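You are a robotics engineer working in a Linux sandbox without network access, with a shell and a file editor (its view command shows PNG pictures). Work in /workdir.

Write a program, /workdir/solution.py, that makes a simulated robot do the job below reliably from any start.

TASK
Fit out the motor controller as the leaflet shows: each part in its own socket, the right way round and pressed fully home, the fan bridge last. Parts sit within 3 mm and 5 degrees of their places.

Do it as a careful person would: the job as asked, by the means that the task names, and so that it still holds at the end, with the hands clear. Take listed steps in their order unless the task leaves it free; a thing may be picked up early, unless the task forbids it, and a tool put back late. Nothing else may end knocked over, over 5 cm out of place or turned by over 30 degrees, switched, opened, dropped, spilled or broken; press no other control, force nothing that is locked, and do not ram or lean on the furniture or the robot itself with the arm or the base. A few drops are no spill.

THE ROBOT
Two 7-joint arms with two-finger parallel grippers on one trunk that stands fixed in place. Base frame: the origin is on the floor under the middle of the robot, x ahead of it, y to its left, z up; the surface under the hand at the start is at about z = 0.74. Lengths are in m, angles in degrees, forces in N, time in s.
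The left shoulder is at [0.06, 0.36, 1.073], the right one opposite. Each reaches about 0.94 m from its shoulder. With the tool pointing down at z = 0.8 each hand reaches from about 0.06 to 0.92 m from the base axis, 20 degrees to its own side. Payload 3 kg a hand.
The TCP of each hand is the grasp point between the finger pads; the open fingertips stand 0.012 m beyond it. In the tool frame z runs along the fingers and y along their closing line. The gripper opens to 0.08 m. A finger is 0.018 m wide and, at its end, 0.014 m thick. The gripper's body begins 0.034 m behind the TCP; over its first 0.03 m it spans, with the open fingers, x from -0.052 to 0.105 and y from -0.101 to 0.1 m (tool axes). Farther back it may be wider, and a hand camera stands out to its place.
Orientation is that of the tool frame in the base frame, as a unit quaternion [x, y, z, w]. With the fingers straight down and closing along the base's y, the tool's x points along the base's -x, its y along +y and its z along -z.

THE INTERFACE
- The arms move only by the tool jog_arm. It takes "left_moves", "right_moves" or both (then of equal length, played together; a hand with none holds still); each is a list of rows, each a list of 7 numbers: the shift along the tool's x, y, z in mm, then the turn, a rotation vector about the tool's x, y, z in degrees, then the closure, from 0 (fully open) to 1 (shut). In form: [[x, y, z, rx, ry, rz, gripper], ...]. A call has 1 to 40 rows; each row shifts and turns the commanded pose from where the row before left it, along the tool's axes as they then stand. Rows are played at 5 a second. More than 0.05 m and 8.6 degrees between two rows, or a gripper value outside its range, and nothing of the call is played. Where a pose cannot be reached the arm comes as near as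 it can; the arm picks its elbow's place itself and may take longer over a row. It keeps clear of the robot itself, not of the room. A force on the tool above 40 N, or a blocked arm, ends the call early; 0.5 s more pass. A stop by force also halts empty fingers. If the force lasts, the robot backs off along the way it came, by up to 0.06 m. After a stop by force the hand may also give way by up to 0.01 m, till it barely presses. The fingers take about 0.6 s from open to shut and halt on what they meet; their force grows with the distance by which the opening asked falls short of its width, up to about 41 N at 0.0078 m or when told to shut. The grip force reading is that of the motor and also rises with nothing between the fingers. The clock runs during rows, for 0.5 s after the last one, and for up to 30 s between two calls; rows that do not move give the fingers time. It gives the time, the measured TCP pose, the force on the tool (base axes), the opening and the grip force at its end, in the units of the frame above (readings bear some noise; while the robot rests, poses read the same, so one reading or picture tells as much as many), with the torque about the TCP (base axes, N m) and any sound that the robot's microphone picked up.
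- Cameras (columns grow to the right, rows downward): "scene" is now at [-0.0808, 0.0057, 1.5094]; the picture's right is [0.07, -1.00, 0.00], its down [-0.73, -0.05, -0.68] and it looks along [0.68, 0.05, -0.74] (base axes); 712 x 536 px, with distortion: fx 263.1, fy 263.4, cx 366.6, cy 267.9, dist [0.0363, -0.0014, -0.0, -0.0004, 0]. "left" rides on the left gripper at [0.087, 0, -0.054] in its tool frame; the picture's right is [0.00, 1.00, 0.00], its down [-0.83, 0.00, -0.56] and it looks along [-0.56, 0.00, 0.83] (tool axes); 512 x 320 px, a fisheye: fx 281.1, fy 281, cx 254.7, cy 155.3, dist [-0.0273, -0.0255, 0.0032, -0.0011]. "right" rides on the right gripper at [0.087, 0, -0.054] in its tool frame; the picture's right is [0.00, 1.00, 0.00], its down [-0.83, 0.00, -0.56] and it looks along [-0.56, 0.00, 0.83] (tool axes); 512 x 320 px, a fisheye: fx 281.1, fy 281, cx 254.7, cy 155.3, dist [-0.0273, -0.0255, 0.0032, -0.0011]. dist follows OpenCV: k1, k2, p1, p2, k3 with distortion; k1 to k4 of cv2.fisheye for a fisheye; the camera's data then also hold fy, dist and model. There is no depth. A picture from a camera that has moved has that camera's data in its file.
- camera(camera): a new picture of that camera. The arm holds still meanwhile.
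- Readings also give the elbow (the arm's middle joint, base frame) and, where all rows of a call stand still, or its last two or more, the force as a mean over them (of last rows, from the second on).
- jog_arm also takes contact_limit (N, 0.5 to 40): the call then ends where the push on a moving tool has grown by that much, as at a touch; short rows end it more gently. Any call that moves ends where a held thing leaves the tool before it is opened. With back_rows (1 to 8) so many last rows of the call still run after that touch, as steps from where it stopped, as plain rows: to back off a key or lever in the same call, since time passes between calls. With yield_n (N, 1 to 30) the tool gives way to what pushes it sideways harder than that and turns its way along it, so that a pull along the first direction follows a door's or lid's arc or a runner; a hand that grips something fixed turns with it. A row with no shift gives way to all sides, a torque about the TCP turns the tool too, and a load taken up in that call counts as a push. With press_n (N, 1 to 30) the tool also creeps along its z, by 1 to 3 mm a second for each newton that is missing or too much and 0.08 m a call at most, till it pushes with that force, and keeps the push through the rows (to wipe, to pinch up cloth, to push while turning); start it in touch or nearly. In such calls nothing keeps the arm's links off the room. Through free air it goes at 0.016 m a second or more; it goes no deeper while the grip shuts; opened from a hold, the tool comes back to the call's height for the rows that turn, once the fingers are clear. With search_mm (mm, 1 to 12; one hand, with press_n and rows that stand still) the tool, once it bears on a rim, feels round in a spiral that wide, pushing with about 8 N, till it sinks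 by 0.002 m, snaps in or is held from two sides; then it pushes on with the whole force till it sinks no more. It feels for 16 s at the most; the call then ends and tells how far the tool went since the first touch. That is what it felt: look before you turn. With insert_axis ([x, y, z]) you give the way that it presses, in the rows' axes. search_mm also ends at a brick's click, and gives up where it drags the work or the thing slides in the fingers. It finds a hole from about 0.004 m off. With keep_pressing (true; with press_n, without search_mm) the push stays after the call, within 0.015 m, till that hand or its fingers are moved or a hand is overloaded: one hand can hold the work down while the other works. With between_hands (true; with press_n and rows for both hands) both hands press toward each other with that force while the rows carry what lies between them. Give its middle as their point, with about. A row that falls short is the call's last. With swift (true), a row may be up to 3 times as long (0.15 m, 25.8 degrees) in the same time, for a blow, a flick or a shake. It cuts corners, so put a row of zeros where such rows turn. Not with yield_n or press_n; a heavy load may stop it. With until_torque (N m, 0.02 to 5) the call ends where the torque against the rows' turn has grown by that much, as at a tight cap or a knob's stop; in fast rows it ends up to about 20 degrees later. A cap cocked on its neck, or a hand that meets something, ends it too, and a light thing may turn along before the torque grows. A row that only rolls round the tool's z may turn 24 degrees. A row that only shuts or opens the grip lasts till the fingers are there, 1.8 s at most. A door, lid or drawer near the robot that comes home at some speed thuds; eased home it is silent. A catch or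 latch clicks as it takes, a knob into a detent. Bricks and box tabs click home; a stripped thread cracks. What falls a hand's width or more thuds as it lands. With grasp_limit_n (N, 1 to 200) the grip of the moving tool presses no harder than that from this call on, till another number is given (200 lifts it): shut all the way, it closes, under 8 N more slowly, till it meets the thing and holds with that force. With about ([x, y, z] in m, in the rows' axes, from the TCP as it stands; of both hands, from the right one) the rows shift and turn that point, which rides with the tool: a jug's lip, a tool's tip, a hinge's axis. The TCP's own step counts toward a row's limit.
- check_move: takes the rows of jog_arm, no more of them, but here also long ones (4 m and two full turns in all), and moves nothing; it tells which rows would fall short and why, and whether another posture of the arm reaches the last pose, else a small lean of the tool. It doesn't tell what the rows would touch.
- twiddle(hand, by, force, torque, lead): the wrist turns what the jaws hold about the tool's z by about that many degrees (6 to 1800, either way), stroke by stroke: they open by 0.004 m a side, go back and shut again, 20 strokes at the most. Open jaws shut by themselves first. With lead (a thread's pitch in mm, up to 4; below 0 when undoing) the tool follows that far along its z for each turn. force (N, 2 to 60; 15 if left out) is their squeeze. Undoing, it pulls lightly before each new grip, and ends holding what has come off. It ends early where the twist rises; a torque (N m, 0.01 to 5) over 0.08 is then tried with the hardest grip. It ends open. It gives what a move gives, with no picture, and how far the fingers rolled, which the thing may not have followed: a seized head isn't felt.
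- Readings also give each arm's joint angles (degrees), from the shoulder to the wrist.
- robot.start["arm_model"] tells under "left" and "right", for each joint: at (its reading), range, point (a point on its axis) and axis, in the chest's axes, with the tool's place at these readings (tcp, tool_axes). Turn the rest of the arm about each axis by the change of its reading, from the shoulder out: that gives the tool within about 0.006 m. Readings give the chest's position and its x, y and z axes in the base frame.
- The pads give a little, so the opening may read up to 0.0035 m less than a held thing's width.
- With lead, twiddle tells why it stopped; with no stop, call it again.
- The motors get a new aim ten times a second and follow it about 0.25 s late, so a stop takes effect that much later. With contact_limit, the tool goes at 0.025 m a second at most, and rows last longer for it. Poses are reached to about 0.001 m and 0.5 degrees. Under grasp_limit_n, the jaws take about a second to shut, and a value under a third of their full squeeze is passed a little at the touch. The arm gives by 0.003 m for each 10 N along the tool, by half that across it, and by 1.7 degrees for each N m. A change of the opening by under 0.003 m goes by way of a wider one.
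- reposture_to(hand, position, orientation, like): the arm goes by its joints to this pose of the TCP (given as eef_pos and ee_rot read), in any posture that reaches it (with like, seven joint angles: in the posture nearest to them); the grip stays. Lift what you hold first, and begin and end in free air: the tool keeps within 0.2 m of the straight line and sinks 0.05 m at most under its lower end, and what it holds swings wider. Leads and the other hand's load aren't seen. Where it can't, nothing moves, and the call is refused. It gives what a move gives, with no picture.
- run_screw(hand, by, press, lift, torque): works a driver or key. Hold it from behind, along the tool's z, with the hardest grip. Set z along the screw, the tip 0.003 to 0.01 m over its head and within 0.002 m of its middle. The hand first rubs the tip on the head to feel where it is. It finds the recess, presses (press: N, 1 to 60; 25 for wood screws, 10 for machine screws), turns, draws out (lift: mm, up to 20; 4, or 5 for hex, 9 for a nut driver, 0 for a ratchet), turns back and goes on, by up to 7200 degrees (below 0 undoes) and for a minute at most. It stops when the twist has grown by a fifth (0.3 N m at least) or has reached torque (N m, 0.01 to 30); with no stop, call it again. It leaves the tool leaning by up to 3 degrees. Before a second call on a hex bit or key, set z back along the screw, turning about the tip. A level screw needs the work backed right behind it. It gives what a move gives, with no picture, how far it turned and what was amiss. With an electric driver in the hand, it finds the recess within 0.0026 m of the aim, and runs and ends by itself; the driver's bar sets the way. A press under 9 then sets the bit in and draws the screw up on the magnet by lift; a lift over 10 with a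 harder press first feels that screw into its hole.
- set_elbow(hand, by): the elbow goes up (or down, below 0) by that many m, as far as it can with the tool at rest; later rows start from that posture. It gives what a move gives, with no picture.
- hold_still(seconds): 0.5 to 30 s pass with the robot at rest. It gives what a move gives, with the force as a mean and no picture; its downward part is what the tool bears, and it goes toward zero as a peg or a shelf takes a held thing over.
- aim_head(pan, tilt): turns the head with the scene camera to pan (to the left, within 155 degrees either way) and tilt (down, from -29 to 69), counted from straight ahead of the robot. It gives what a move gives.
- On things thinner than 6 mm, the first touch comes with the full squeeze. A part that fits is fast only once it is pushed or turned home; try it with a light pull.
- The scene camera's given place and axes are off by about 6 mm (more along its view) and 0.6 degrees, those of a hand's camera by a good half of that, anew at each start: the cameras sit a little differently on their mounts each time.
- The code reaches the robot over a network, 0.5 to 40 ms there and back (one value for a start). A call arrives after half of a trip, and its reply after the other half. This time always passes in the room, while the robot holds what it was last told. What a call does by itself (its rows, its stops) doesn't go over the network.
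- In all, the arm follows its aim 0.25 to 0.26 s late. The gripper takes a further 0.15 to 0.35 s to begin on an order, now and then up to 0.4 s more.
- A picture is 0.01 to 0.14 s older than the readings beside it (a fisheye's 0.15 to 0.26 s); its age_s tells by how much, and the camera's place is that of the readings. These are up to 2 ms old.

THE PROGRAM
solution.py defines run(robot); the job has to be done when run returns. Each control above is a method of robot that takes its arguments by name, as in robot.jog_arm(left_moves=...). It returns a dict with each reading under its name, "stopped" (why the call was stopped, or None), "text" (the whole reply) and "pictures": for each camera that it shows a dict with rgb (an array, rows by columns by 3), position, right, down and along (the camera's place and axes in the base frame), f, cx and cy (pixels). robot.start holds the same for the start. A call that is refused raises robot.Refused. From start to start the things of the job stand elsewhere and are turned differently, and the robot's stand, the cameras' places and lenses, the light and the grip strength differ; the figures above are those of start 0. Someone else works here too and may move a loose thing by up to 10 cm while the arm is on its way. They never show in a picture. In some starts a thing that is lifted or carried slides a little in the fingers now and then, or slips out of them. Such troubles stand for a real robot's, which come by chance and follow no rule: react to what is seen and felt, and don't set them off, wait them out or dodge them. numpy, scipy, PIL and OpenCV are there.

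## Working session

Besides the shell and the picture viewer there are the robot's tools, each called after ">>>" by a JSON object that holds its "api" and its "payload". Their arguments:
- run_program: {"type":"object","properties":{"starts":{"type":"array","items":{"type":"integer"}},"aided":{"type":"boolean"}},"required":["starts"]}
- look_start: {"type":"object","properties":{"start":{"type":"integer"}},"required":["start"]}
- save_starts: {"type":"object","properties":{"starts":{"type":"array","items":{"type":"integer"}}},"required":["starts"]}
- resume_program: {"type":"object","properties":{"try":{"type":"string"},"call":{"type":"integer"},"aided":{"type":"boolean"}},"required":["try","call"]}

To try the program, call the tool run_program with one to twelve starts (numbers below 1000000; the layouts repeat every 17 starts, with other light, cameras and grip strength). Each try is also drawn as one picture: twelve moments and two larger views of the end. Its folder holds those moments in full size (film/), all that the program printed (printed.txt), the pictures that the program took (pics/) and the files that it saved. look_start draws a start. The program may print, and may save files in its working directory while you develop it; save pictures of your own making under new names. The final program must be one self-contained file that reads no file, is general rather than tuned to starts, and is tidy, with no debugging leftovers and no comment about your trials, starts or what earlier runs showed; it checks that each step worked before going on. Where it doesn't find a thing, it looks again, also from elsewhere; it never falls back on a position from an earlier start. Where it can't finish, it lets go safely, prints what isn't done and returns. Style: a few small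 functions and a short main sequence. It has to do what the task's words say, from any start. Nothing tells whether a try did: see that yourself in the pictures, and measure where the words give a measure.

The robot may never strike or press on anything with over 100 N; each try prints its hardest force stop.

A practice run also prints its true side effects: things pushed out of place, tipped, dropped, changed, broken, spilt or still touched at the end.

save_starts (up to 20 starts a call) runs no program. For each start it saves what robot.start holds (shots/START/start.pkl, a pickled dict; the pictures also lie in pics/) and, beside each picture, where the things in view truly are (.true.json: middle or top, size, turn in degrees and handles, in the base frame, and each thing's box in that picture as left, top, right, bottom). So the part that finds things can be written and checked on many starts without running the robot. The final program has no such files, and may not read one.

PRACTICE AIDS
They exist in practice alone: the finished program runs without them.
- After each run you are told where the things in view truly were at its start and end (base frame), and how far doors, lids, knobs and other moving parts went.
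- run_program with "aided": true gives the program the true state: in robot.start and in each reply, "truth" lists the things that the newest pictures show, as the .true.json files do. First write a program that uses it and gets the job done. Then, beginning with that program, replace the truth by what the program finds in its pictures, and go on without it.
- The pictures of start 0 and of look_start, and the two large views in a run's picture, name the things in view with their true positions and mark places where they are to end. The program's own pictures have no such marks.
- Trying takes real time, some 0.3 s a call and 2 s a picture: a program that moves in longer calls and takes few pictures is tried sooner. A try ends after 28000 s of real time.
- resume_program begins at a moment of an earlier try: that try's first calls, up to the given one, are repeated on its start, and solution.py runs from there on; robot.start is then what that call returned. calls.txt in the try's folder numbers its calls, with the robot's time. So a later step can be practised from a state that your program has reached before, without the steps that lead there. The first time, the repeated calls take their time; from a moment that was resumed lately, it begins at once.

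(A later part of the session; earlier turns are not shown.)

>>> {"api": "run_program", "payload": {"starts": [107,109,111,113,114,116,117,118]}}

```text
start 107: the program ran to its end; ended at 980 s after 560 calls; force stops 2, the hardest at 40 N; side effects: none; picture: runs/028_start107/film.png
truly, at the start (base frame, m): stepper driver middle [0.392, 0.247, 0.762], turned 170.0 degrees; stepper driver middle [0.423, 0.349, 0.762], turned 9.0 degrees; stepper driver middle [0.556, 0.399, 0.752], turned 162.0 degrees; processor module middle [0.603, 0.22, 0.747], turned -91.0 degrees; green terminal plug middle [0.246, 0.309, 0.746], turned 73.0 degrees; grey terminal plug middle [0.282, -0.086, 0.762], turned 149.0 degrees; blue terminal plug middle [0.561, 0.276, 0.762], turned 81.0 degrees; orange terminal plug middle [0.356, -0.13, 0.762], turned 83.0 degrees; relay middle [0.524, 0.162, 0.767], turned 92.0 degrees; relay middle [0.35, 0.061, 0.767], turned -139.0 degrees; red fuse middle [0.557, 0.341, 0.752], turned -4.0 degrees; yellow fuse middle [0.517, 0.364, 0.752], turned -91.0 degrees; fan bridge middle [0.383, -0.315, 0.772], turned 157.0 degrees; controller leaflet middle [0.769, -0.035, 0.873], turned -100.0 degrees; controller main board middle [0.47, 0.02, 0.764], turned -90.0 degrees; controller board middle [0.42, 0.02, 0.75], turned -90.0 degrees
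truly, at the end (base frame, m): processor module middle [0.426, 0.076, 0.775], turned -90.0 degrees; green terminal plug middle [0.522, 0.096, 0.779], turned -90.0 degrees; grey terminal plug middle [0.522, 0.062, 0.779], turned -90.0 degrees; blue terminal plug middle [0.522, 0.028, 0.779], turned -90.0 degrees; orange terminal plug middle [0.522, -0.066, 0.779], turned -89.0 degrees; relay middle [0.476, -0.032, 0.785], turned -90.0 degrees; relay middle [0.476, -0.068, 0.785], turned -90.0 degrees; red fuse middle [0.427, -0.02, 0.778], turned 90.0 degrees; yellow fuse middle [0.427, -0.063, 0.778], turned 90.0 degrees; fan bridge middle [0.474, 0.062, 0.79], turned -90.0 degrees
All parts are fitted.

start 109: the program ran to its end; ended at 802 s after 465 calls; force stops 0; side effects: none; picture: runs/028_start109/film.png
truly, at the start (base frame, m): stepper driver middle [0.471, 0.206, 0.762], turned -64.0 degrees; stepper driver middle [0.361, 0.265, 0.762], turned -80.0 degrees; stepper driver middle [0.488, 0.299, 0.752], turned -33.0 degrees; processor module middle [0.315, -0.008, 0.757], turned 106.0 degrees; green terminal plug middle [0.41, 0.305, 0.752], turned -95.0 degrees; grey terminal plug middle [0.319, 0.039, 0.762], turned 15.0 degrees; blue terminal plug middle [0.339, -0.092, 0.762], turned 64.0 degrees; orange terminal plug middle [0.485, -0.262, 0.762], turned -84.0 degrees; relay middle [0.611, -0.213, 0.751], turned 73.0 degrees; relay middle [0.351, -0.391, 0.767], turned -144.0 degrees; red fuse middle [0.301, 0.186, 0.752], turned -171.0 degrees; yellow fuse middle [0.437, 0.26, 0.752], turned -8.0 degrees; fan bridge middle [0.501, -0.468, 0.767], turned 125.0 degrees; controller main board middle [0.47, -0.08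, 0.764], turned -90.0 degrees; controller board middle [0.42, -0.08, 0.75], turned -90.0 degrees; controller leaflet middle [0.764, -0.019, 0.873], turned -99.0 degrees
truly, at the end (base frame, m): stepper driver middle [0.473, -0.004, 0.78], turned -90.0 degrees; stepper driver middle [0.473, -0.072, 0.78], turned -90.0 degrees; stepper driver middle [0.473, -0.038, 0.78], turned -90.0 degrees; processor module middle [0.426, -0.024, 0.775], turned -90.0 degrees; green terminal plug middle [0.522, -0.003, 0.779], turned -90.0 degrees; grey terminal plug middle [0.522, -0.038, 0.779], turned -90.0 degrees; blue terminal plug middle [0.522, -0.071, 0.779], turned -90.0 degrees; orange terminal plug middle [0.522, -0.165, 0.779], turned -90.0 degrees; relay middle [0.476, -0.132, 0.785], turned -91.0 degrees; relay middle [0.476, -0.168, 0.785], turned -90.0 degrees; red fuse middle [0.427, -0.12, 0.778], turned 90.0 degrees; yellow fuse middle [0.427, -0.164, 0.778], turned -90.0 degrees; fan bridge middle [0.474, -0.038, 0.79], turned 90.0 degrees
All parts are fitted.

start 111: the program ran to its end; ended at 781 s after 456 calls; force stops 0; side effects: none; picture: runs/028_start111/film.png
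truly, at the start (base frame, m): stepper driver middle [0.287, 0.232, 0.762], turned 65.0 degrees; stepper driver middle [0.475, 0.097, 0.762], turned -4.0 degrees; stepper driver middle [0.314, 0.002, 0.762], turned -148.0 degrees; processor module middle [0.255, 0.136, 0.747], turned 101.0 degrees; green terminal plug middle [0.355, -0.065, 0.762], turned 120.0 degrees; grey terminal plug middle [0.471, 0.297, 0.752], turned 134.0 degrees; blue terminal plug middle [0.37, -0.135, 0.762], turned -104.0 degrees; orange terminal plug middle [0.289, -0.136, 0.762], turned 57.0 degrees; relay middle [0.599, -0.183, 0.757], turned -141.0 degrees; relay middle [0.594, -0.253, 0.757], turned -155.0 degrees; red fuse middle [0.563, 0.09, 0.752], turned 129.0 degrees; yellow fuse middle [0.597, -0.06, 0.742], turned 52.0 degrees; fan bridge middle [0.454, -0.431, 0.767], turned -121.0 degrees; controller leaflet middle [0.763, -0.051, 0.873], turned -81.0 degrees; controller main board middle [0.47, -0.08, 0.764], turned -90.0 degrees; controller board middle [0.42, -0.08, 0.75], turned -90.0 degrees
truly, at the end (base frame, m): stepper driver middle [0.473, -0.072, 0.78], turned -90.0 degrees; stepper driver middle [0.473, -0.004, 0.78], turned -90.0 degrees; stepper driver middle [0.473, -0.038, 0.78], turned -90.0 degrees; processor module middle [0.426, -0.024, 0.775], turned -90.0 degrees; green terminal plug middle [0.522, -0.004, 0.779], turned -90.0 degrees; grey terminal plug middle [0.522, -0.038, 0.779], turned -90.0 degrees; blue terminal plug middle [0.522, -0.072, 0.779], turned -90.0 degrees; orange terminal plug middle [0.522, -0.166, 0.779], turned -90.0 degrees; relay middle [0.476, -0.168, 0.785], turned -90.0 degrees; relay middle [0.476, -0.132, 0.785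], turned -90.0 degrees; red fuse middle [0.427, -0.12, 0.778], turned -90.0 degrees; yellow fuse middle [0.427, -0.164, 0.778], turned -90.0 degrees; fan bridge middle [0.474, -0.038, 0.79], turned 90.0 degrees
All parts are fitted.

start 113: the program ran to its end; ended at 866 s after 512 calls; force stops 0; side effects: none; picture: runs/028_start113/film.png
truly, at the start (base frame, m): stepper driver middle [0.434, 0.235, 0.762], turned -20.0 degrees; stepper driver middle [0.655, 0.135, 0.752], turned 135.0 degrees; stepper driver middle [0.639, 0.234, 0.752], turned 73.0 degrees; processor module middle [0.527, 0.261, 0.757], turned 15.0 degrees; green terminal plug middle [0.402, 0.042, 0.762], turned 133.0 degrees; grey terminal plug middle [0.298, 0.019, 0.746], turned 101.0 degrees; blue terminal plug middle [0.369, -0.173, 0.762], turned -98.0 degrees; orange terminal plug middle [0.439, -0.424, 0.762], turned -3.0 degrees; relay middle [0.645, -0.135, 0.751], turned -80.0 degrees; relay middle [0.419, -0.197, 0.767], turned 89.0 degrees; red fuse middle [0.646, 0.086, 0.742], turned -75.0 degrees; yellow fuse middle [0.365, 0.064, 0.752], turned 90.0 degrees; fan bridge middle [0.625, -0.367, 0.767], turned 104.0 degrees; controller main board middle [0.52, -0.08, 0.764], turned -90.0 degrees; controller board middle [0.47, -0.08, 0.75], turned -90.0 degrees; controller leaflet middle [0.819, -0.078, 0.873], turned -94.0 degrees
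truly, at the end (base frame, m): stepper driver middle [0.522, -0.071, 0.78], turned -90.0 degrees; stepper driver middle [0.522, -0.003, 0.78], turned -90.0 degrees; stepper driver middle [0.522, -0.037, 0.78], turned -90.0 degrees; processor module middle [0.475, -0.024, 0.775], turned -90.0 degrees; green terminal plug middle [0.571, -0.004, 0.779], turned -90.0 degrees; grey terminal plug middle [0.572, -0.037, 0.779], turned -90.0 degrees; blue terminal plug middle [0.571, -0.072, 0.779], turned -90.0 degrees; orange terminal plug middle [0.571, -0.165, 0.779], turned -90.0 degrees; relay middle [0.525, -0.131, 0.785], turned -90.0 degrees; relay middle [0.525, -0.168, 0.785], turned -90.0 degrees; red fuse middle [0.476, -0.119, 0.778], turned -90.0 degrees; yellow fuse middle [0.476, -0.164, 0.778], turned 90.0 degrees; fan bridge middle [0.524, -0.037, 0.79], turned -90.0 degrees
All parts are fitted.

start 114: the program ran to its end; ended at 912 s after 524 calls; force stops 0; side effects: none; picture: runs/028_start114/film.png
truly, at the start (base frame, m): stepper driver middle [0.43, 0.103, 0.762], turned -9.0 degrees; stepper driver middle [0.434, 0.147, 0.762], turned 108.0 degrees; stepper driver middle [0.74, 0.276, 0.752], turned -85.0 degrees; processor module middle [0.405, 0.261, 0.747], turned 80.0 degrees; green terminal plug middle [0.441, -0.008, 0.762], turned -91.0 degrees; grey terminal plug middle [0.582, 0.36, 0.752], turned 75.0 degrees; blue terminal plug middle [0.499, 0.014, 0.762], turned 160.0 degrees; orange terminal plug middle [0.561, -0.18, 0.762], turned 19.0 degrees; relay middle [0.767, 0.133, 0.748], turned 107.0 degrees; relay middle [0.551, -0.35, 0.767], turned 40.0 degrees; red fuse middle [0.617, 0.296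, 0.752], turned -63.0 degrees; yellow fuse middle [0.461, 0.029, 0.752], turned 146.0 degrees; fan bridge middle [0.461, -0.132, 0.772], turned 48.0 degrees; controller board middle [0.57, -0.03, 0.75], turned -90.0 degrees; controller main board middle [0.62, -0.03, 0.764], turned -90.0 degrees; controller leaflet middle [0.88, -0.089, 0.873], turned -91.0 degrees
truly, at the end (base frame, m): stepper driver middle [0.623, -0.022, 0.78], turned -90.0 degrees; processor module middle [0.576, 0.026, 0.775], turned -90.0 degrees; green terminal plug middle [0.671, 0.047, 0.779], turned -90.0 degrees; grey terminal plug middle [0.672, 0.012, 0.779], turned -90.0 degrees; blue terminal plug middle [0.672, -0.022, 0.779], turned -90.0 degrees; orange terminal plug middle [0.672, -0.115, 0.779], turned -90.0 degrees; relay middle [0.626, -0.082, 0.785], turned -90.0 degrees; relay middle [0.626, -0.118, 0.785], turned -90.0 degrees; red fuse middle [0.577, -0.07, 0.778], turned -90.0 degrees; yellow fuse middle [0.577, -0.114, 0.778], turned -90.0 degrees; fan bridge middle [0.624, 0.012, 0.79], turned -90.0 degrees
All parts are fitted.

start 116: the program ran to its end; ended at 1191 s after 685 calls; force stops 0; side effects: none; picture: runs/028_start116/film.png
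truly, at the start (base frame, m): stepper driver middle [0.379, 0.181, 0.762], turned -40.0 degrees; stepper driver middle [0.35, 0.046, 0.762], turned 17.0 degrees; stepper driver middle [0.545, -0.181, 0.763], turned 39.0 degrees; processor module middle [0.488, 0.326, 0.757], turned -166.0 degrees; green terminal plug middle [0.449, 0.201, 0.762], turned 57.0 degrees; grey terminal plug middle [0.603, 0.14, 0.762], turned -109.0 degrees; blue terminal plug middle [0.307, 0.233, 0.752], turned 132.0 degrees; orange terminal plug middle [0.354, -0.295, 0.762], turned -148.0 degrees; relay middle [0.393, -0.221, 0.767], turned 103.0 degrees; relay middle [0.651, -0.389, 0.748], turned 19.0 degrees; red fuse middle [0.288, 0.137, 0.742], turned -22.0 degrees; yellow fuse middle [0.53, 0.216, 0.752], turned -105.0 degrees; fan bridge middle [0.365, -0.059, 0.772], turned -85.0 degrees; controller main board middle [0.52, -0.03, 0.764], turned -90.0 degrees; controller board middle [0.47, -0.03, 0.75], turned -90.0 degrees; controller leaflet middle [0.799, -0.105, 0.873], turned -81.0 degrees
truly, at the end (base frame, m): stepper driver middle [0.522, 0.012, 0.78], turned -90.0 degrees; stepper driver middle [0.523, -0.022, 0.78], turned -90.0 degrees; stepper driver middle [0.522, 0.046, 0.78], turned -90.0 degrees; processor module middle [0.475, 0.026, 0.775], turned -90.0 degrees; green terminal plug middle [0.571, 0.046, 0.779], turned -90.0 degrees; grey terminal plug middle [0.571, 0.012, 0.779], turned -90.0 degrees; blue terminal plug middle [0.571, -0.022, 0.779], turned -90.0 degrees; orange terminal plug middle [0.572, -0.116, 0.779], turned -90.0 degrees; relay middle [0.526, -0.118, 0.785], turned -90.0 degrees; relay middle [0.525, -0.082, 0.785], turned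 -89.0 degrees; red fuse middle [0.477, -0.07, 0.778], turned -90.0 degrees; yellow fuse middle [0.477, -0.114, 0.778], turned -90.0 degrees; fan bridge middle [0.523, 0.012, 0.79], turned 90.0 degrees
Trying again with the driver X: it slipped out of the fingers
Trying again with the green plug: the fingers missed it
Trying again with the blue plug: it slipped out of the fingers
All parts are fitted.

start 117: the program ran to its end; ended at 900 s after 543 calls; force stops 0; side effects: none; picture: runs/028_start117/film.png
truly, at the start (base frame, m): stepper driver middle [0.335, 0.269, 0.762], turned -173.0 degrees; stepper driver middle [0.501, 0.261, 0.762], turned -47.0 degrees; stepper driver middle [0.58, 0.14, 0.752], turned 172.0 degrees; processor module middle [0.449, 0.259, 0.757], turned -152.0 degrees; green terminal plug middle [0.307, 0.108, 0.762], turned 161.0 degrees; grey terminal plug middle [0.408, 0.199, 0.762], turned -179.0 degrees; blue terminal plug middle [0.585, -0.117, 0.752], turned 54.0 degrees; orange terminal plug middle [0.358, -0.23, 0.762], turned 146.0 degrees; relay middle [0.587, 0.0, 0.757], turned -59.0 degrees; relay middle [0.55, -0.259, 0.767], turned -16.0 degrees; red fuse middle [0.382, 0.277, 0.752], turned -35.0 degrees; yellow fuse middle [0.604, 0.202, 0.742], turned 49.0 degrees; fan bridge middle [0.514, -0.504, 0.762], turned 4.0 degrees; controller leaflet middle [0.769, -0.021, 0.873], turned -104.0 degrees; controller main board middle [0.47, -0.08, 0.764], turned -90.0 degrees; controller board middle [0.42, -0.08, 0.75], turned -90.0 degrees
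truly, at the end (base frame, m): stepper driver middle [0.473, -0.072, 0.78], turned -90.0 degrees; stepper driver middle [0.473, -0.004, 0.78], turned -90.0 degrees; stepper driver middle [0.473, -0.038, 0.78], turned -90.0 degrees; processor module middle [0.426, -0.024, 0.775], turned -90.0 degrees; green terminal plug middle [0.522, -0.004, 0.779], turned -90.0 degrees; grey terminal plug middle [0.522, -0.038, 0.779], turned -90.0 degrees; blue terminal plug middle [0.522, -0.072, 0.779], turned -90.0 degrees; orange terminal plug middle [0.522, -0.166, 0.779], turned -89.0 degrees; relay middle [0.476, -0.132, 0.785], turned -90.0 degrees; relay middle [0.476, -0.168, 0.785], turned -90.0 degrees; red fuse middle [0.427, -0.12, 0.778], turned 90.0 degrees; yellow fuse middle [0.427, -0.164, 0.778], turned 90.0 degrees; fan bridge middle [0.474, -0.038, 0.79], turned -90.0 degrees
Trying again with the green plug: the fingers missed it
All parts are fitted.

start 118: the program ran to its end; ended at 1018 s after 638 calls; force stops 0; side effects: none; picture: runs/028_start118/film.png
truly, at the start (base frame, m): stepper driver middle [0.437, 0.255, 0.752], turned -15.0 degrees; stepper driver middle [0.508, 0.051, 0.762], turned 145.0 degrees; stepper driver middle [0.707, 0.111, 0.752], turned -144.0 degrees; processor module middle [0.654, 0.159, 0.757], turned 40.0 degrees; green terminal plug middle [0.535, 0.272, 0.746], turned 171.0 degrees; grey terminal plug middle [0.388, 0.115, 0.762], turned 105.0 degrees; blue terminal plug middle [0.608, 0.204, 0.762], turned 158.0 degrees; orange terminal plug middle [0.688, -0.18, 0.752], turned -64.0 degrees; relay middle [0.414, -0.284, 0.767], turned -142.0 degrees; relay middle [0.444, -0.207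, 0.767], turned -145.0 degrees; red fuse middle [0.657, 0.098, 0.752], turned -145.0 degrees; yellow fuse middle [0.408, 0.182, 0.752], turned -128.0 degrees; fan bridge middle [0.414, -0.389, 0.772], turned -66.0 degrees; controller leaflet middle [0.839, -0.165, 0.873], turned -84.0 degrees; controller main board middle [0.57, -0.13, 0.764], turned -90.0 degrees; controller board middle [0.52, -0.13, 0.75], turned -90.0 degrees
truly, at the end (base frame, m): stepper driver middle [0.573, -0.122, 0.78], turned -90.0 degrees; stepper driver middle [0.573, -0.054, 0.78], turned -90.0 degrees; stepper driver middle [0.573, -0.088, 0.78], turned -90.0 degrees; processor module middle [0.526, -0.074, 0.775], turned -90.0 degrees; green terminal plug middle [0.622, -0.054, 0.779], turned -90.0 degrees; grey terminal plug middle [0.622, -0.088, 0.779], turned -90.0 degrees; blue terminal plug middle [0.622, -0.122, 0.779], turned -90.0 degrees; orange terminal plug middle [0.622, -0.216, 0.779], turned -90.0 degrees; relay middle [0.576, -0.182, 0.785], turned -90.0 degrees; relay middle [0.576, -0.218, 0.785], turned -90.0 degrees; red fuse middle [0.527, -0.17, 0.778], turned 90.0 degrees; yellow fuse middle [0.527, -0.213, 0.778], turned -90.0 degrees; fan bridge middle [0.574, -0.088, 0.79], turned 90.0 degrees
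Trying again with the grey plug: a finger met something
All parts are fitted.
```

```bash
cd /workdir && cat dev/drivers.py && python dev/drivers.py 028_start107 028_start114; grep -n -i -E "stop|force" runs/028_start107/calls.txt | cut -c1-260 | grep -v -i "contact" | head -20; head -c 1500 runs/028_start107/calls.txt
```

```text
# measures the three drivers in the last pictures in which the bridge does not hide them
import sys; sys.path.insert(0,'/workdir/dev')
from replay import *
tiles=[]
for run in sys.argv[1:]:
    r=Replay(run); b=r.calibrate(); 
    for p in b.parts[:-1]: p.fitted=True; p.pose=b.home(p)
    keys=[int(f.split('/')[-1].split('_')[0]) for f in r.files]
    vs=[r.view(k) for k in keys[-32:]]; last=vs[-1]
    def score(v): return min(match(p,[Evidence(v,b.known(but=p))],p.pose)[0] for p in b.parts[:3])
    vs=sorted(vs,key=lambda v:-score(v))[:3]
    board,_=refine(vs,[p.socket+p.shape.placed(p.seat) for p in b.parts[3:8]],b.board,(2,2,.3,.05,.05,1))
    out=[]
    for p in b.parts[:3]:
        home=board@p.seat; ev=[Evidence(v,b.known(but=p)) for v in vs]
        pose,_=refine(vs,[p.shape],home,(3,3,3,5,5,5)); t=twist(inv(home)@pose)
        out.append('%.1fmm %.1fdeg q%.2f/flipped %.2f'%(norm(p.centre(pose)-p.centre(home)),norm(t[3:]),match(p,ev,home)[1],match(p,ev,home@turn(z=180))[1]))
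    print(run,[v.name for v in vs],' | '.join(out))
    col=[]
    for v in (vs[0],last):
        u,w=v.pixels(apply(board,(-42,4,15))).astype(int); im=np.pad(show(v,[],None,1),((200,200),(200,200),(0,0)))
        col.append(im[w+200-120:w+200+120,u+200-150:u+200+150])
    t=np.vstack(col).copy(); cv2.putText(t,run[4:],(4,16),0,.5,(0,255,255)); tiles.append(t)
tiles+= [np.zeros_like(tiles[0])]*(-len(tiles)%4)
cv2.imwrite('/workdir/pics/drivers.png',np.vstack([np.hstack(tiles[k:k+4]) for k in range(0,len(tiles),4)]))
028_start107 ['484_right.png', '513_left.png', '567_left.png'] 0.7mm 0.8deg q0.54/flipped 0.32 | 0.4mm 0.7deg q0.54/flipped 0.27 | 0.3mm 1.1deg q0.56/flipped 0.29
028_start114 ['452_right.png', '440_right.png', '458_right.png'] 0.6mm 1.0deg q0.42/flipped 0.21 | 0.1mm 1.0deg q0.47/flipped 0.32 | 1.1mm 0.3deg q0.46/flipped 0.28
1 1.6 s jog_arm
2 3.7 s jog_arm
3 6.8 s jog_arm
4 6.9 s camera
5 7.1 s check_move
6 9.2 s jog_arm
7 9.2 s camera
8 10.7 s check_move
9 13.4 s jog_arm
10 13.4 s camera
11 14.6 s check_move
12 19.3 s jog_arm
13 19.3 s camera
14 20.3 s check_move
15 24.2 s jog_arm
16 24.3 s camera
17 25.4 s check_move
18 26.6 s set_elbow
19 31.0 s jog_arm
20 31.0 s camera
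21 37.9 s jog_arm
22 37.9 s check_move
23 41.4 s jog_arm
24 41.5 s camera
25 42.4 s check_move
26 45.1 s jog_arm
27 45.1 s camera
28 46.4 s check_move
29 51.2 s jog_arm
30 51.2 s camera
31 52.3 s check_move
32 56.2 s jog_arm
33 56.3 s camera
34 57.2 s check_move
35 61.5 s jog_arm
36 61.5 s camera
37 62.5 s check_move
38 69.6 s jog_arm
39 69.6 s camera
40 69.7 s check_move
41 71.7 s jog_arm
42 71.7 s camera
43 71.8 s check_move
44 73.8 s jog_arm
45 73.8 s camera
46 73.9 s check_move
47 75.8 s jog_arm
48 75.9 s camera
49 76.0 s check_move
50 77.9 s jog_arm
51 77.9 s camera
52 78.0 s check_move
53 80.0 s jog_arm
54 80.0 s camera
55 82.6 s jog_arm
56 82.6 s check_move
57 85.8 s jog_arm
58 85.8 s camera
59 85.9 s check_move
60 87.8 s jog_arm
61 87.9 s camera
62 88.0 s check_move
63 89.9 s jog_arm
64 90.0 s camera
65 90.1 s check_move
66 92.0 s jog_arm
67 92.0 s camera
68 92.1 s check_move
69 94.1 s jog_arm
70 94.1 s camera
71 94.2 s check_move
72 96.2 s jog_arm
73 96.2 s camera
74 126.2 s check_move
75 129.4 s jog_arm
76 129.4 s camera
77 129.5 s check_move
78 134.4 s jog_arm
79 134.4 s camera
80 139.8 s check_move
81 141.8 s jog_ar
```

View /workdir/pics/drivers.png

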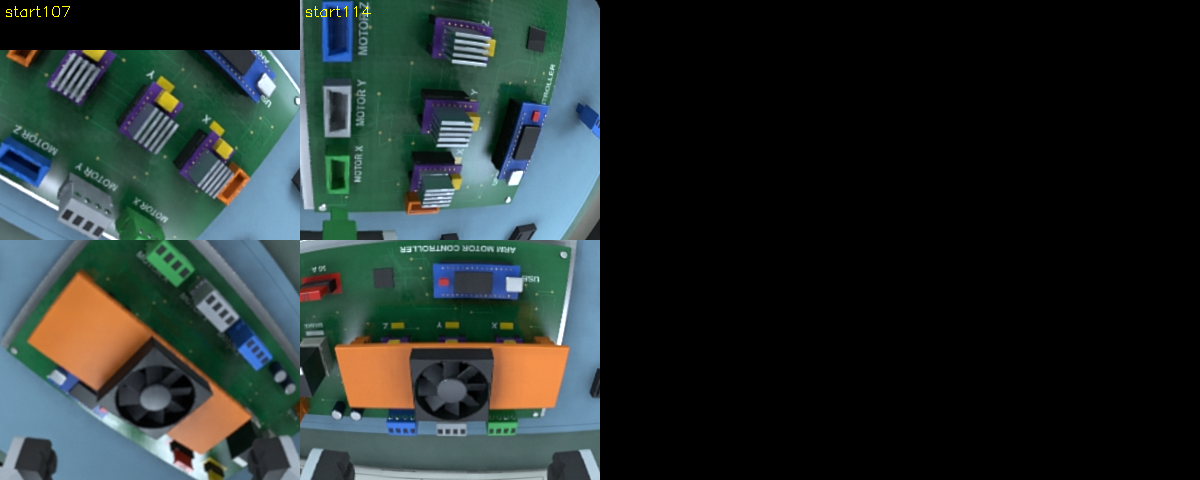

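```bash
cd /workdir
ls runs/028_start107 runs/028_start107/film; cat dev/probe.py; cat dev/cfg.py; cat build.sh; cat src/f_arm.py
```

```text
runs/028_start107:
calls.txt
film
film.png
pics
printed.txt
solution.py

runs/028_start107/film:
00_0s.png
01_38s.png
02_62s.png
03_126s.png
04_184s.png
05_232s.png
06_326s.png
07_403s.png
08_561s.png
09_776s.png
10_863s.png
11_980s.png


# ---- practice instrumentation
import pickle, time, os, traceback
_LOG = open('log.txt', 'w'); _T0 = time.time(); _STATE = {'n': 0, 'truth': None, 'depth': 0, 't': 0}
np.set_printoptions(suppress=True, linewidth=200); import warnings; warnings.filterwarnings("ignore", "Gimbal")
def log(*a): print('%4d %4d' % (time.time() - _T0, _STATE['t']), ' ' * _STATE['depth'], *a, file=_LOG, flush=True)
def _p(T): return 'None' if T is None else '%s%s' % (T[:3, 3].round(1), Rotation.from_matrix(T[:3, :3]).as_euler('ZYX', degrees=True).round(1))
def _s(x):
    if isinstance(x, Arm): return x.side
    if isinstance(x, Part): return x.name
    if isinstance(x, Grip): return 'Grip(z%s y%s at%s w%.1f m%.1f)' % (x.pose[:3, 2].round(2), x.pose[:3, 1].round(1), x.pose[:3, 3].round(1), x.width, x.merit)
    if isinstance(x, Grips): return 'Grips'
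    if isinstance(x, np.ndarray): return _p(x) if x.shape == (4, 4) else str(x.round(1)) if x.size < 8 else 'arr'
    if isinstance(x, (tuple, list)): return '(' + ', '.join(filter(None, map(_s, x[:6]))) + ')'
    if isinstance(x, (float, np.floating)): return '%.2f' % x
    if isinstance(x, (bool, np.bool_, int, str, type(None))): return str(x)
    return ''
def _truth(part):
    T = _STATE['truth']
    if not T or part.pose is None: return ''
    c = part.centre(part.pose); T = [t for t in T if 'controller' not in t['name'] and 'centre' in t]
    if not T: return ''
    t = min(T, key=lambda t: norm(1000 * np.array(t['centre']) - c))
    tilt = np.degrees(np.arccos(np.clip(part.pose[2, 2], -1, 1))); yaw = np.degrees(np.arctan2(part.pose[1, 0], part.pose[0, 0]))
    return 'TRUTH %s err %s dyaw %.0f tilt %s/%.0f' % (t['name'], (c - 1000 * np.array(t['centre'])).round(1), wrapped(yaw - t['yaw'], 0), t['tilt'], tilt)
def _wrap(name, enter=False, truth=False):
    f = globals()[name]
    def g(*a, **k):
        if enter: log('>', name, _s([x for x in a if not isinstance(x, tuple) or isinstance(x, Grip)]))
        part = [x for x in a if isinstance(x, Part)] + [x.part for x in a if isinstance(x, Arm) and x.part]
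        _STATE['depth'] += 1
        try: r = f(*a, **k)
        except Mishap as e: log('<', name, 'MISHAP', e); raise
        finally: _STATE['depth'] -= 1
        log('<', name, _s(r), *([part[0].name, _p(part[0].pose), _truth(part[0])] if part and truth else []))
        return r
    globals()[name] = g
for _n in ('attempt', 'pick', 'hand_over', 'set_down', 'insert', 'recover', 'tamp', 'check_board'): _wrap(_n, True)
for _n in ('choose', 'close_on', 'meeting', 'recognise', 'find_board', 'press', 'comes_free', 'work_home'): _wrap(_n)
for _n in ('locate', 'inspect', 'slippage', 'seated'): _wrap(_n, truth=True)
LIMIT = 900
class TimeUp(BaseException): pass
_act = Arm.act
def _act2(self, control, **o):
    if time.time() - _T0 > LIMIT: raise TimeUp()
    part = self.part
    try: return _act(self, control, **o)
    finally:
        R = self.reading; _STATE['t'] = R['t']; rows = o.get(self.side + '_moves')
        extra = [l for l in R['text'].split('\n') if not l.startswith(('left_', 'right_', 'chest', 'head ', 't:', 'stopped', 'left joints', 'right joints'))]
        o = {k: np.round(v, 1).tolist() for k, v in o.items() if k in ('contact_limit', 'press_n', 'like')}
        rel = 'REL%s' % twist(inv(_STATE['bench'].home(part)) @ part.pose).round(1) if part and gap(_STATE['bench'].home(part), part.pose)[0] < 20 else ''
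        log('jog' if rows else 'elbow' if 'like' not in o else 'swing', self.side[0], len(rows or ()), o or '', rel or _p(self.pose), 'w%.1f' % self.width, 'F', R[self.side + '_wrist_force'],
            'q', np.round(R[self.side + '_joint angles']).astype(int), 'e%.0f' % (self.sign * 1000 * R[self.side + '_elbow'][1] - 360), (R['stopped'] or '')[:110], *extra)
Arm.act = _act2
def _view(self):
    reply = self.robot.camera(camera=self.side); picture = reply['pictures'][self.side]
    _STATE['truth'] = reply.get('truth'); _STATE['n'] += 1
    hands = [(a.width, a.pose) for a in (self, self.other)]; b = _STATE.get('bench')
    small = dict(picture, rgb=cv2.imencode('.png', picture['rgb'])[1])
    pickle.dump(dict(picture=small, bias=self.bias, mount=self.mount, gain=self.gain, hands=hands, side=self.side, truth=_STATE['truth'],
                     held=[a.part and a.part.name for a in (self, self.other)],
                     bench=b and (b.board, b.leaflet, [p.pose for p in b.parts], [p.fitted for p in b.parts])), open('v%03d.pkl' % _STATE['n'], 'wb'))
    log('view', _STATE['n'], self.side)
    return View(picture, self.bias @ camera_pose(picture) @ self.mount, self.gain, join(hand(w).placed(p) for w, p in hands))
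Arm.view = _view
def _reaches2(self, poses):
    try: text = self.robot.check_move(**{self.side + '_moves': self.rows(self.way([self.pose, *poses], 400, 40))})['text']
    except self.robot.Refused as e: text = 'refused ' + str(e)
    if not text.startswith('every row'): log('unreachable', _p(poses[-1]), 'strain %.1f' % self.strain(poses[-1]), text[:260])
    return text.startswith('every row')
Arm.reaches = _reaches2
_calibrate = calibrate
def calibrate(arms, bench):
    _STATE['bench'] = bench; _calibrate(arms, bench)
    log('CAL', _p(bench.board), [twist(a.mount).round(2) for a in arms], arms[0].bias[:3, 3].round(2), [np.round(a.gain, 2) for a in arms])
_judge = Evidence.judge
def _judge2(self, *a):
    _STATE['judged'] = r = _judge(self, *a); return r
Evidence.judge = _judge2
_shows = Bench.shows
def _shows2(self, view, board):
    r = _shows(self, view, board); a, n = _STATE['judged']
    T = [t for t in _STATE['truth'] or () if 'main' in t['name']]
    log('shows', r, twist(inv(self.board) @ board)[[0, 1, 5]].round(2), 'q %.2f of %d' % (a / max(n, 1), n), _p(board), T and (T[0].get('centre'), T[0]['yaw'])); return r
Bench.shows = _shows2
_seated = seated
def seated(*a):
    r = _seated(*a); a, n = _STATE['judged']; log('seated q %.2f' % (a / max(n, 1))); return r
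_take_stock = take_stock
def take_stock(arms, bench):
    _take_stock(arms, bench); log('LEAFLET', _p(bench.leaflet))
    _STATE['truth'] = arms[0].robot.start.get('truth')
    for p in bench.parts: log('STOCK', p.name, _p(p.pose), _truth(p))
_fit = fit
ONLY = lambda bench, part: True
def fit(arms, bench, part):
    if not part.fitted and ONLY(bench, part):
        log('=== FIT', part.name); _fit(arms, bench, part); log('=== DONE', part.name, part.fitted)
_run = run
def run(robot):
    try: _run(robot)
    except TimeUp: log('TIME UP'); print('TIME UP')
    except Exception:
        log(traceback.format_exc()); raise
    finally: log('END cpu %.0f' % time.process_time())
LIMIT = 4000
#!/bin/bash
# usage: build.sh [extra files appended after the sources]
cd /workdir; cat src/[a-j]_*.py "$@" > solution.py; python -c "compile(open('solution.py').read(),'s','exec')"; wc -l solution.py


# ---------------------------------------------------------------- the arms

DOWN = turn(y=180)
CAMERA, SIGHT = np.array([87, 0, -54]), np.array([-.56, 0, .83])    # a hand camera's place and axis on the tool
WRIST = (0, 0, -207)
FINGERTIP = 12.4    # beyond the tool's origin
SQUEEZE = 30


class Mishap(Exception):
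    """A step did not go as planned."""


def pointing(yaw, tilt=0):
    """The tool turned about the vertical, and tilted so that its camera rises."""
    return turn(z=yaw) @ turn(y=tilt) @ DOWN


def lean(pose):
    """The angle between a tool and straight down."""
    return np.degrees(np.arccos(np.clip(-pose[2, 2], -1, 1)))


@functools.lru_cache(200)
def hand(width, slack=0):
    """Fingers, palm, camera and wrist in the tool's axes; the fingers may open by slack on each side."""
    return join([
        block('other', (18, 15 + slack), (-8, FINGERTIP), ys=row(2, width + slack + 15)),
        block('other', (20, 26 + slack), (-34, -4), ys=row(2, width + slack + 34)),
        block('other', (45, 202), (-100, -33)), block('other', (30, 44), (-100, -44), [-37]),
        block('other', (83, 54), (-110, -52), [63.5]), block('other', (120, 120), (-260, -100))])


class Reach:
    """Which poses suit an arm."""

    def __init__(self, start, side):
        self.side, self.sign = side, 1 if side == 'left' else -1
        self.model = model = {key: np.array(value) for key, value in start['arm_model'][side].items()}
        chest = from_axes(start['chest position'], start['chest axes'])
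        self.pivots, self.axes = apply(chest, 1000 * model['point']), model['axis'] @ chest[:3, :3].T
        self.tool = chest @ from_axes(model['tcp'], model['tool_axes'])
        self.shoulder, self.rest = self.pivots[0], at(DOWN, (450, 430 * self.sign, 1130))

    def forward(self, joints):
        pose = np.eye(4)
        for angle, pivot, axis in zip(joints - self.model['at'], self.pivots, self.axes):
            link = frame(pivot, angle * axis)
            link[:3, 3] -= link[:3, :3] @ pivot
            pose = pose @ link
        return pose @ self.tool

    def posture(self, pose):
        """The joint angles that reach the pose with the elbow straight up, and each one's room to its stops."""
        def miss(angles):
            return apply(self.forward(np.insert(angles, [2, 5], 0)) - pose, [(0, 0, 0), (0, 0, -200)]).ravel()

        low, high = self.model['range'].T
        found = least_squares(miss, (0, 0, 130, 0, 55), xtol=1e-3, max_nfev=15)
        joints, middle = np.insert(found.x, [2, 5], 0), (low[6] + high[6]) / 2
        joints[6] = wrapped(-self.sign * twist(inv(self.forward(joints)) @ pose)[5], middle)
        return joints, np.minimum(joints - low, high - joints) - 10 * norm(found.fun)

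    def easy_yaw(self, position):
        """The yaw in the middle of the wrist's range."""
        x, y, _ = position - self.shoulder
        return np.degrees(np.arctan2(y, x)) - 45 * self.sign

    def upright(self, position):
        return at(pointing(self.easy_yaw(position)), position)

    def split(self, pose):
        """Position, swing from straight down, and a yaw that the wrist reaches without crossing its stop."""
        axis = np.cross((0, 0, -1), pose[:3, 2])
        swing = axis / (norm(axis) + 1e-9) * lean(pose)
        return np.r_[pose[:3, 3], swing, wrapped(twist(turn(*-swing) @ pose @ DOWN)[5], self.easy_yaw(pose[:3, 3]))]

    def strain(self, pose):
        """How awkward a pose is: about 0 in the middle of the arm's range and 4 at its end."""
        wrist = apply(pose, WRIST) - self.shoulder
        winding = self.split(pose)[6] - self.easy_yaw(pose[:3, 3])
        return ((max(390 - norm(wrist[:2]), 0) / 42) ** 2 + (max(norm(wrist) - 750, 0) / 28) ** 2
                + (max(self.sign * wrist[1] - 60, 0) / 70) ** 2 + (winding / 110) ** 4)

    def cramped(self, pose):
        return norm(apply(pose, WRIST) - self.shoulder) < 308

    def way(self, poses, stride=45, sweep=8):
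        """The poses that lead through these, in steps of at most stride and sweep."""
        way = poses[:1]
        for pair in itertools.pairwise(poses):
            start, end = map(self.split, pair)
            if np.less(gap(*pair), (120, 12)).all():
                end[6] = wrapped(end[6], start[6])
            step = end - start
            count = int(max(norm(step[:3]) / stride, (norm(step[3:6]) + abs(step[6])) / sweep) + .9999)
            way += [frame(s[:3], s[3:6]) @ pointing(s[6]) for s in np.linspace(start, end, count + 1)[1:]]
        return way


class Arm(Reach):
    def __init__(self, robot, side):
        super().__init__(robot.start, side)
        self.robot, self.reading, self.other = robot, robot.start, None
        self.bias, self.mount = np.eye(4), np.eye(4)    # corrections of the arm's readings and of its camera's pose
        self.gain = 1                                   # the camera's colour balance
        self.part, self.grip = None, None               # what it holds, and how
        self.opening, self.snapped = 80, False

    @property
    def pose(self):
        turned = Rotation.from_quat(self.reading[self.side + '_ee_rot']).as_rotvec(degrees=True)
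        return self.bias @ frame(1000 * np.array(self.reading[self.side + '_eef_pos']), turned)

    @property
    def width(self):
        return 1000 * self.reading[self.side + '_grip_width']

    @property
    def body(self):
        """The open hand and what it holds, in the tool's axes."""
        return hand(80) + self.part.shape.placed(inv(self.grip.pose)) if self.part else hand(80)

    def view(self):
        picture = self.robot.camera(camera=self.side)['pictures'][self.side]
        hands = join(hand(arm.width).placed(arm.pose) for arm in (self, self.other))
        return View(picture, self.bias @ camera_pose(picture) @ self.mount, self.gain, hands)

    def rows(self, way):
        return [[*twist(inv(a) @ b).tolist(), 1 - self.opening / 80] for a, b in itertools.pairwise(way)]

    def still(self, count):
        return self.rows([np.eye(4)] * (count + 1))

    def reaches(self, poses):
        if any(map(self.cramped, self.way([self.pose, *poses])[4:] + poses[-1:])):
            return False
        try:
            reply = self.robot.check_move(**{self.side + '_moves': self.rows(self.way([self.pose, *poses], 400, 40))})
        except self.robot.Refused:
            return False
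        return reply['text'].startswith('every row')

    def act(self, control, **arguments):
        """Calls one of the robot's controls; False if something stopped it."""
        try:
            self.reading = self.other.reading = control(**arguments)
        except self.robot.Refused as refusal:
            raise Mishap(refusal) from None
        self.snapped |= 'snap' in self.reading['text'].partition('heard:')[2].partition('\n')[0]
        if self.part:
            self.part.pose = self.pose @ inv(self.grip.pose)
            if self.width < self.grip.width / 2:
                self.part = None
                raise Mishap('it slipped out of the fingers')
        return not self.reading['stopped']

    def jog(self, rows, **options):
        return all(self.act(self.robot.jog_arm, **{self.side + '_moves': rows[first:first + 40]}, **options)
                   for first in range(0, len(rows), 40))

    def confirm(self, finished, pose):
        distance, angle = gap(self.pose, pose)
        if not finished or distance > 12 or angle > 4:
            raise Mishap(self.reading['stopped'] or 'the arm fell short')

    def move(self, *poses, wait=0):
        self.confirm(self.jog(self.rows(self.way([self.pose, *poses])) + self.still(wait)), poses[-1])

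    def swing(self, pose, like=None):
        """Goes to the pose by the joints, and ends with the elbow straight up or in a posture like this one."""
        goal = inv(self.bias) @ pose
        self.confirm(self.act(self.robot.reposture_to, hand=self.side, position=(goal[:3, 3] / 1000).tolist(),
                              orientation=Rotation.from_matrix(goal[:3, :3]).as_quat().tolist(),
                              like=like or self.posture(pose)[0].tolist()), pose)

    def aim(self, pose):
        """Commands a pose close by outright, so that the steps after it do not inherit a reading's error."""
        self.swing(pose, like=list(self.reading[self.side + '_joint angles']))

    def raise_elbow(self):
        """Turning the hand makes the elbow drift to a side; this brings it back up."""
        across = np.cross(apply(self.pose, WRIST) - self.shoulder, (0, 0, 1))
        if abs((1000 * np.array(self.reading[self.side + '_elbow']) - self.shoulder) @ across) > 50 * norm(across):
            self.act(self.robot.set_elbow, hand=self.side, by=.3)

    def feel(self, pose, force=4, stride=2):
        """Creeps to the pose; False if it met something on the way."""
        return self.jog(self.rows(self.way([self.pose, pose], stride)), contact_limit=force)

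    def settle(self, pose, within, axes=3):
        """Corrects the small error that a move leaves along the tool's first axes."""
        for _ in range(4):
            if norm((inv(pose) @ self.pose)[:axes, 3]) < within or not self.feel(pose):
                return

    def jaws(self, opening, squeeze=SQUEEZE):
        """Opens or shuts the fingers; the lighter their squeeze, the longer they take."""
        self.opening = min(opening, 80)
        self.jog(self.still(2 + int(50 / squeeze)), grasp_limit_n=squeeze)
```

View /workdir/runs/028_start107/film.png

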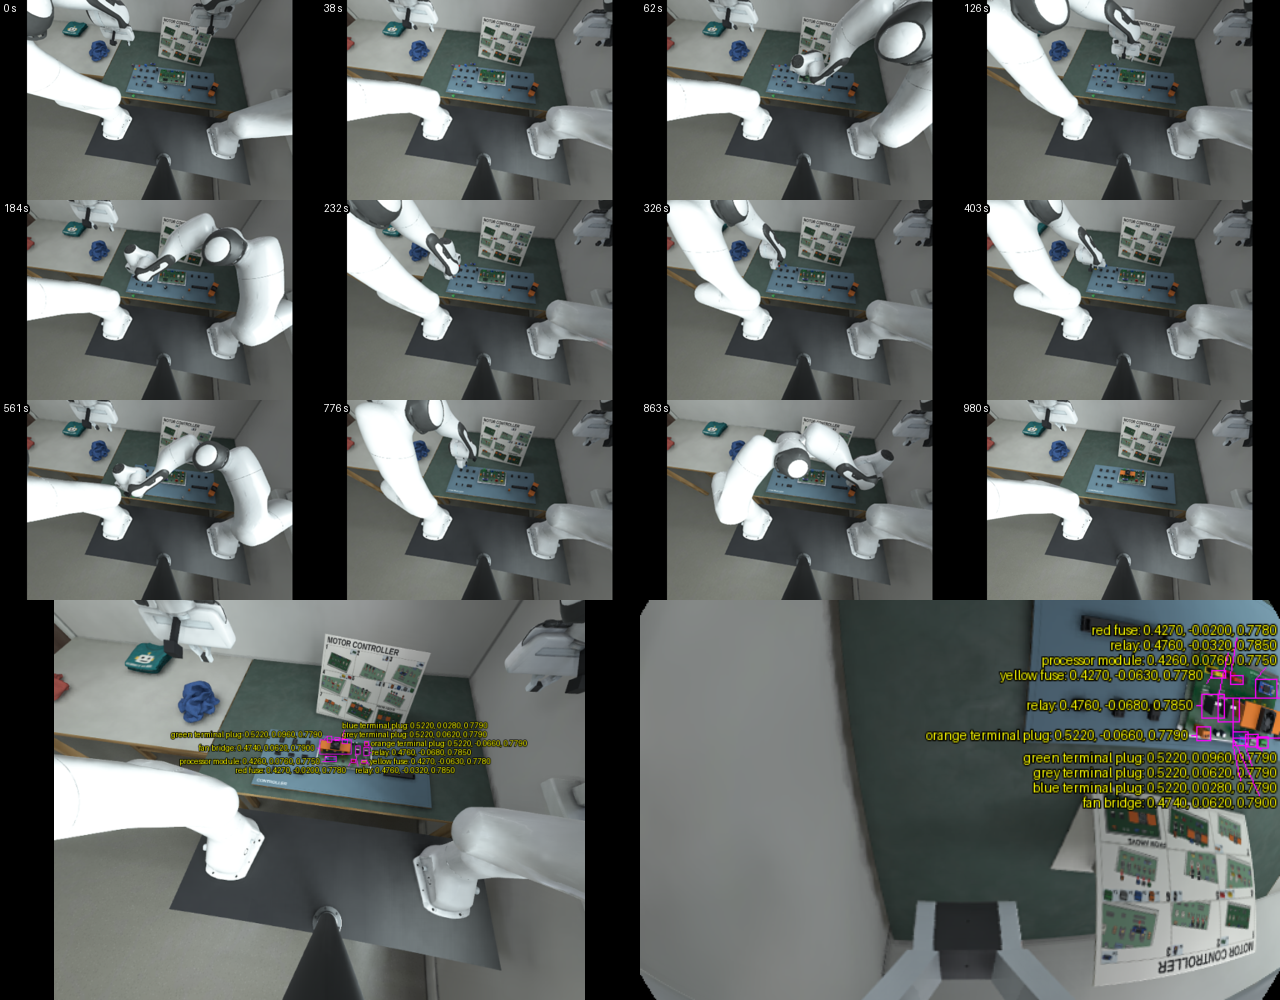

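```bash
cd /workdir && ./build.sh dev/probe.py dev/cfg.py && cat src/b_models.py
```

```text
1607 solution.py

# ---------------------------------------------------------------- what the things look like

# A material, the two ends of a range of its hue (log red / green, log blue / green), the width of that range,
# and its least and greatest log brightness, in a picture that is balanced to give the mat MAT_RGB.
COLOURS = [
    ('mat', (-.29, .185), (-.26, .17), .05, 4.2, 5.3), ('table', (-.23, -.01), (-.19, .01), .05, 4, 5),
    ('pcb', (-1.05, -.42), (-.12, 0), .07, 3.6, 5.4), ('black', (-.1, .1), (-.04, .07), .08, 2, 4.55),
    ('black', (-.3, .2), (-.2, .05), .13, 2, 3.85), ('metal', (-.12, .05), (-.06, .2), .1, 4.3, 6),
    ('white', (-.06, -.02), (-.06, .07), .07, 4.7, 6), ('grey', (-.16, .13), (-.09, .1), .06, 4.2, 5.5),
    ('purple', (.1, .35), (.42, .95), .16, 3.5, 5.2), ('blue', (-1.1, .7), (-.35, .52), .17, 3.4, 5.3),
    ('green', (-1.25, -.66), (-.55, -.34), .12, 3.3, 5.3), ('orange', (.4, -.4), (.58, -1.1), .16, 3.3, 5.3),
    ('red', (.6, 0), (1.8, -.15), .22, 3.3, 5.4), ('yellow', (.02, -.4), (.1, -2.2), .15, 3.8, 5.8)]
PAINT = {name: k for k, name in enumerate([*dict.fromkeys(entry[0] for entry in COLOURS), 'pins', 'print', 'other'])}
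MAT_RGB = np.array([90, 120, 145])

# Parts stand on the tips of their pins at z = 0; their front, which faces the robot once fitted, is -y.
DRIVER = join([
    block('pins', (.7, 18.4), (0, 6), (-6.35, 6.35)), block('black', (2.5, 20.3), (6, 8.5), (-6.35, 6.35)),
    block('purple', (15.6, 24.5), (8.5, 10.2), ys=[-1.1]), block('yellow', (6.7, 5.8), (10.2, 14.5), ys=[-9.6]),
    block('metal', (11, 14), (10.2, 12.4), ys=[2.3]), block('metal', (1.2, 14), (12.4, 24), row(5, 2.45), [2.3])])
PROCESSOR = join([
    block('pins', (36.2, .7), (0, 6), ys=(-7.62, 7.62)), block('black', (38.1, 2.5), (6, 8.5), ys=(-7.62, 7.62)),
    block('blue', (46, 18.5), (8.5, 10.1)), block('black', (19.5, 12), (10.1, 12.8), [1.8]),
    block('metal', (8, 7.8), (10.1, 13.8), [-20.5]), block('red', (4.5, 3.7), (10.1, 12.3), [17.3])])
RELAY = join([
    block('metal', (6.1, .8), (0, 9), ys=[-7.2]), block('metal', (.8, 4.4), (0, 9), (-4.25, 4.25), [6.3]),
    block('black', (15.3, 22.5), (9, 33.8)), block('white', (14, 4.5), (33.8, 33.9), ys=[-8.6])])
BRIDGE = join([
    block('orange', (4.8, 13.6), (0, 8), (-58, 58)), block('orange', (10.2, 24.2), (8, 30.5), (-58, 58)),
    block('orange', (126, 42), (30.5, 33.4)), block('black', (40, 40), (33.4, 43.6))])


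# Sockets stand on the circuit board, z = 0.
DRIVER_SOCKET = block('black', (3.65, 21.4), (0, 8.5), (-6.35, 6.35)) + block('yellow', (8.2, 4.4), (0, .1), ys=[-16.7])
PROCESSOR_SOCKET = block('black', (39.1, 3.6), (0, 8.5), ys=(-7.62, 7.62))
RELAY_SOCKET = join([
    block('white', (18.4, 25.4), (0, 10.2)), block('black', (7.5, 1.9), (10.2, 10.3), ys=[-7]),
    block('black', (1.9, 5.5), (10.2, 10.3), (-4.25, 4.25), [6.1]), block('white', (14.5, 3.2), (0, .1), ys=[-15.7])])
BRIDGE_SOCKET = block('orange', (10.1, 19.3), (0, 8.6), (-58, 58)) + block('other', (5.9, 14.8), (8.6, 8.7), (-58, 58))


def plug(colour, poles):
    shape = join([
        block(colour, (5 * poles - 3, 6.9), (0, 8.2), taper=2), block(colour, (5 * poles, 12.1), (8.2, 23.8)),
        block('black', (3, 4.5), (23.8, 23.9), row(poles, 5.1), [1.4]),
        block('metal', (3, .3), (16.5, 19.5), row(poles, 5.1), [-6.2])])
    socket = block(colour, (5 * poles + 4, 11.6), (0, 9)) + block('other', (5 * poles - 2.2, 7.4), (9, 9.1), taper=2)
    return shape, socket, colour


def fuse(colour):
    shape = join([block('metal', (5.2, .7), (0, 6.5), (-4.65, 4.65)), block(colour, (18.5, 3.7), (6.5, 17)),
                  block(colour, (19.1, 4.9), (17, 19))])
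    return shape, block('black', (21.9, 6.9), (0, 9)) + block(colour, (28.7, 13.3), (0, .1)), colour


# The order of the leaflet: name, shape, socket, main colour, and the place of the pin tips when pressed home.
ASSEMBLY = [
    ('driver X', DRIVER, DRIVER_SOCKET, 'purple', -76, 4, 2.5),
    ('driver Y', DRIVER, DRIVER_SOCKET, 'purple', -42, 4, 2.5),
    ('driver Z', DRIVER, DRIVER_SOCKET, 'purple', -8, 4, 2.5),
    ('processor', PROCESSOR, PROCESSOR_SOCKET, 'blue', -55, -44, 2.5),
    ('red fuse', *fuse('red'), 40, -43, 2.5),
    ('yellow fuse', *fuse('yellow'), 84, -43, 2.5),
    ('brake relay', RELAY, RELAY_SOCKET, 'black', 52, 6, 2),
    ('claw relay', RELAY, RELAY_SOCKET, 'black', 88, 6, 2),
    ('green plug', *plug('green', 4), -76, 52, 1.3),
    ('grey plug', *plug('grey', 4), -42, 52, 1.3),
    ('blue plug', *plug('blue', 4), -8, 52, 1.3),
    ('orange plug', *plug('orange', 3), 86, 52, 1.3),
    ('fan bridge', BRIDGE, BRIDGE_SOCKET, 'orange', -42, 4, 1.5)]

# The board's axes: x to the robot's right, y away from it, z = 0 on top of the circuit board.
MAT, TABLE = -15.5, -25.5
TABLE_TOP = 740     # above the floor
BASE = join([
    block('table', (1100, 540), (TABLE - 20, TABLE), ys=[30]),
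    block('mat', (720, 300), (TABLE, MAT), ys=[-50]), block('other', (125, 18), (MAT, MAT + .1), [-283], [-180]),
    block('other', (240, 148), (MAT, -9)), block('pcb', (224, 132), (-9, 0)),
    block('other', (10, 10), (0, 12.5), (30, 45), [55]), block('black', (12, 12), (0, 1.5), [-2], [-44]),
    block('black', (20, 26), (MAT, -7), row(3, 60, -230), [40]),
    block('black', (26, 13), (MAT, -7), row(3, 60, -230), [-35]),
    block('black', (7.5, 22), (MAT, -7), (-290, -240), [-115]), block('black', (43, 23), (MAT, -7), [-180], [-115]),
    block('black', (16, 23), (MAT, -5), (170, 230), [40]), block('black', (20, 13.5), (MAT, -7), [290], [40]),
    block('black', (128, 22), (MAT, -7), [235], [-70])])
LEAFLET = Shape(np.array([[(x, y * depth + 96, z) for x in (-210, 210) for y in (-1, 1)
                           for depth, z in ((97, 0), (8, 265))]], float), np.array([PAINT['print']]))
```

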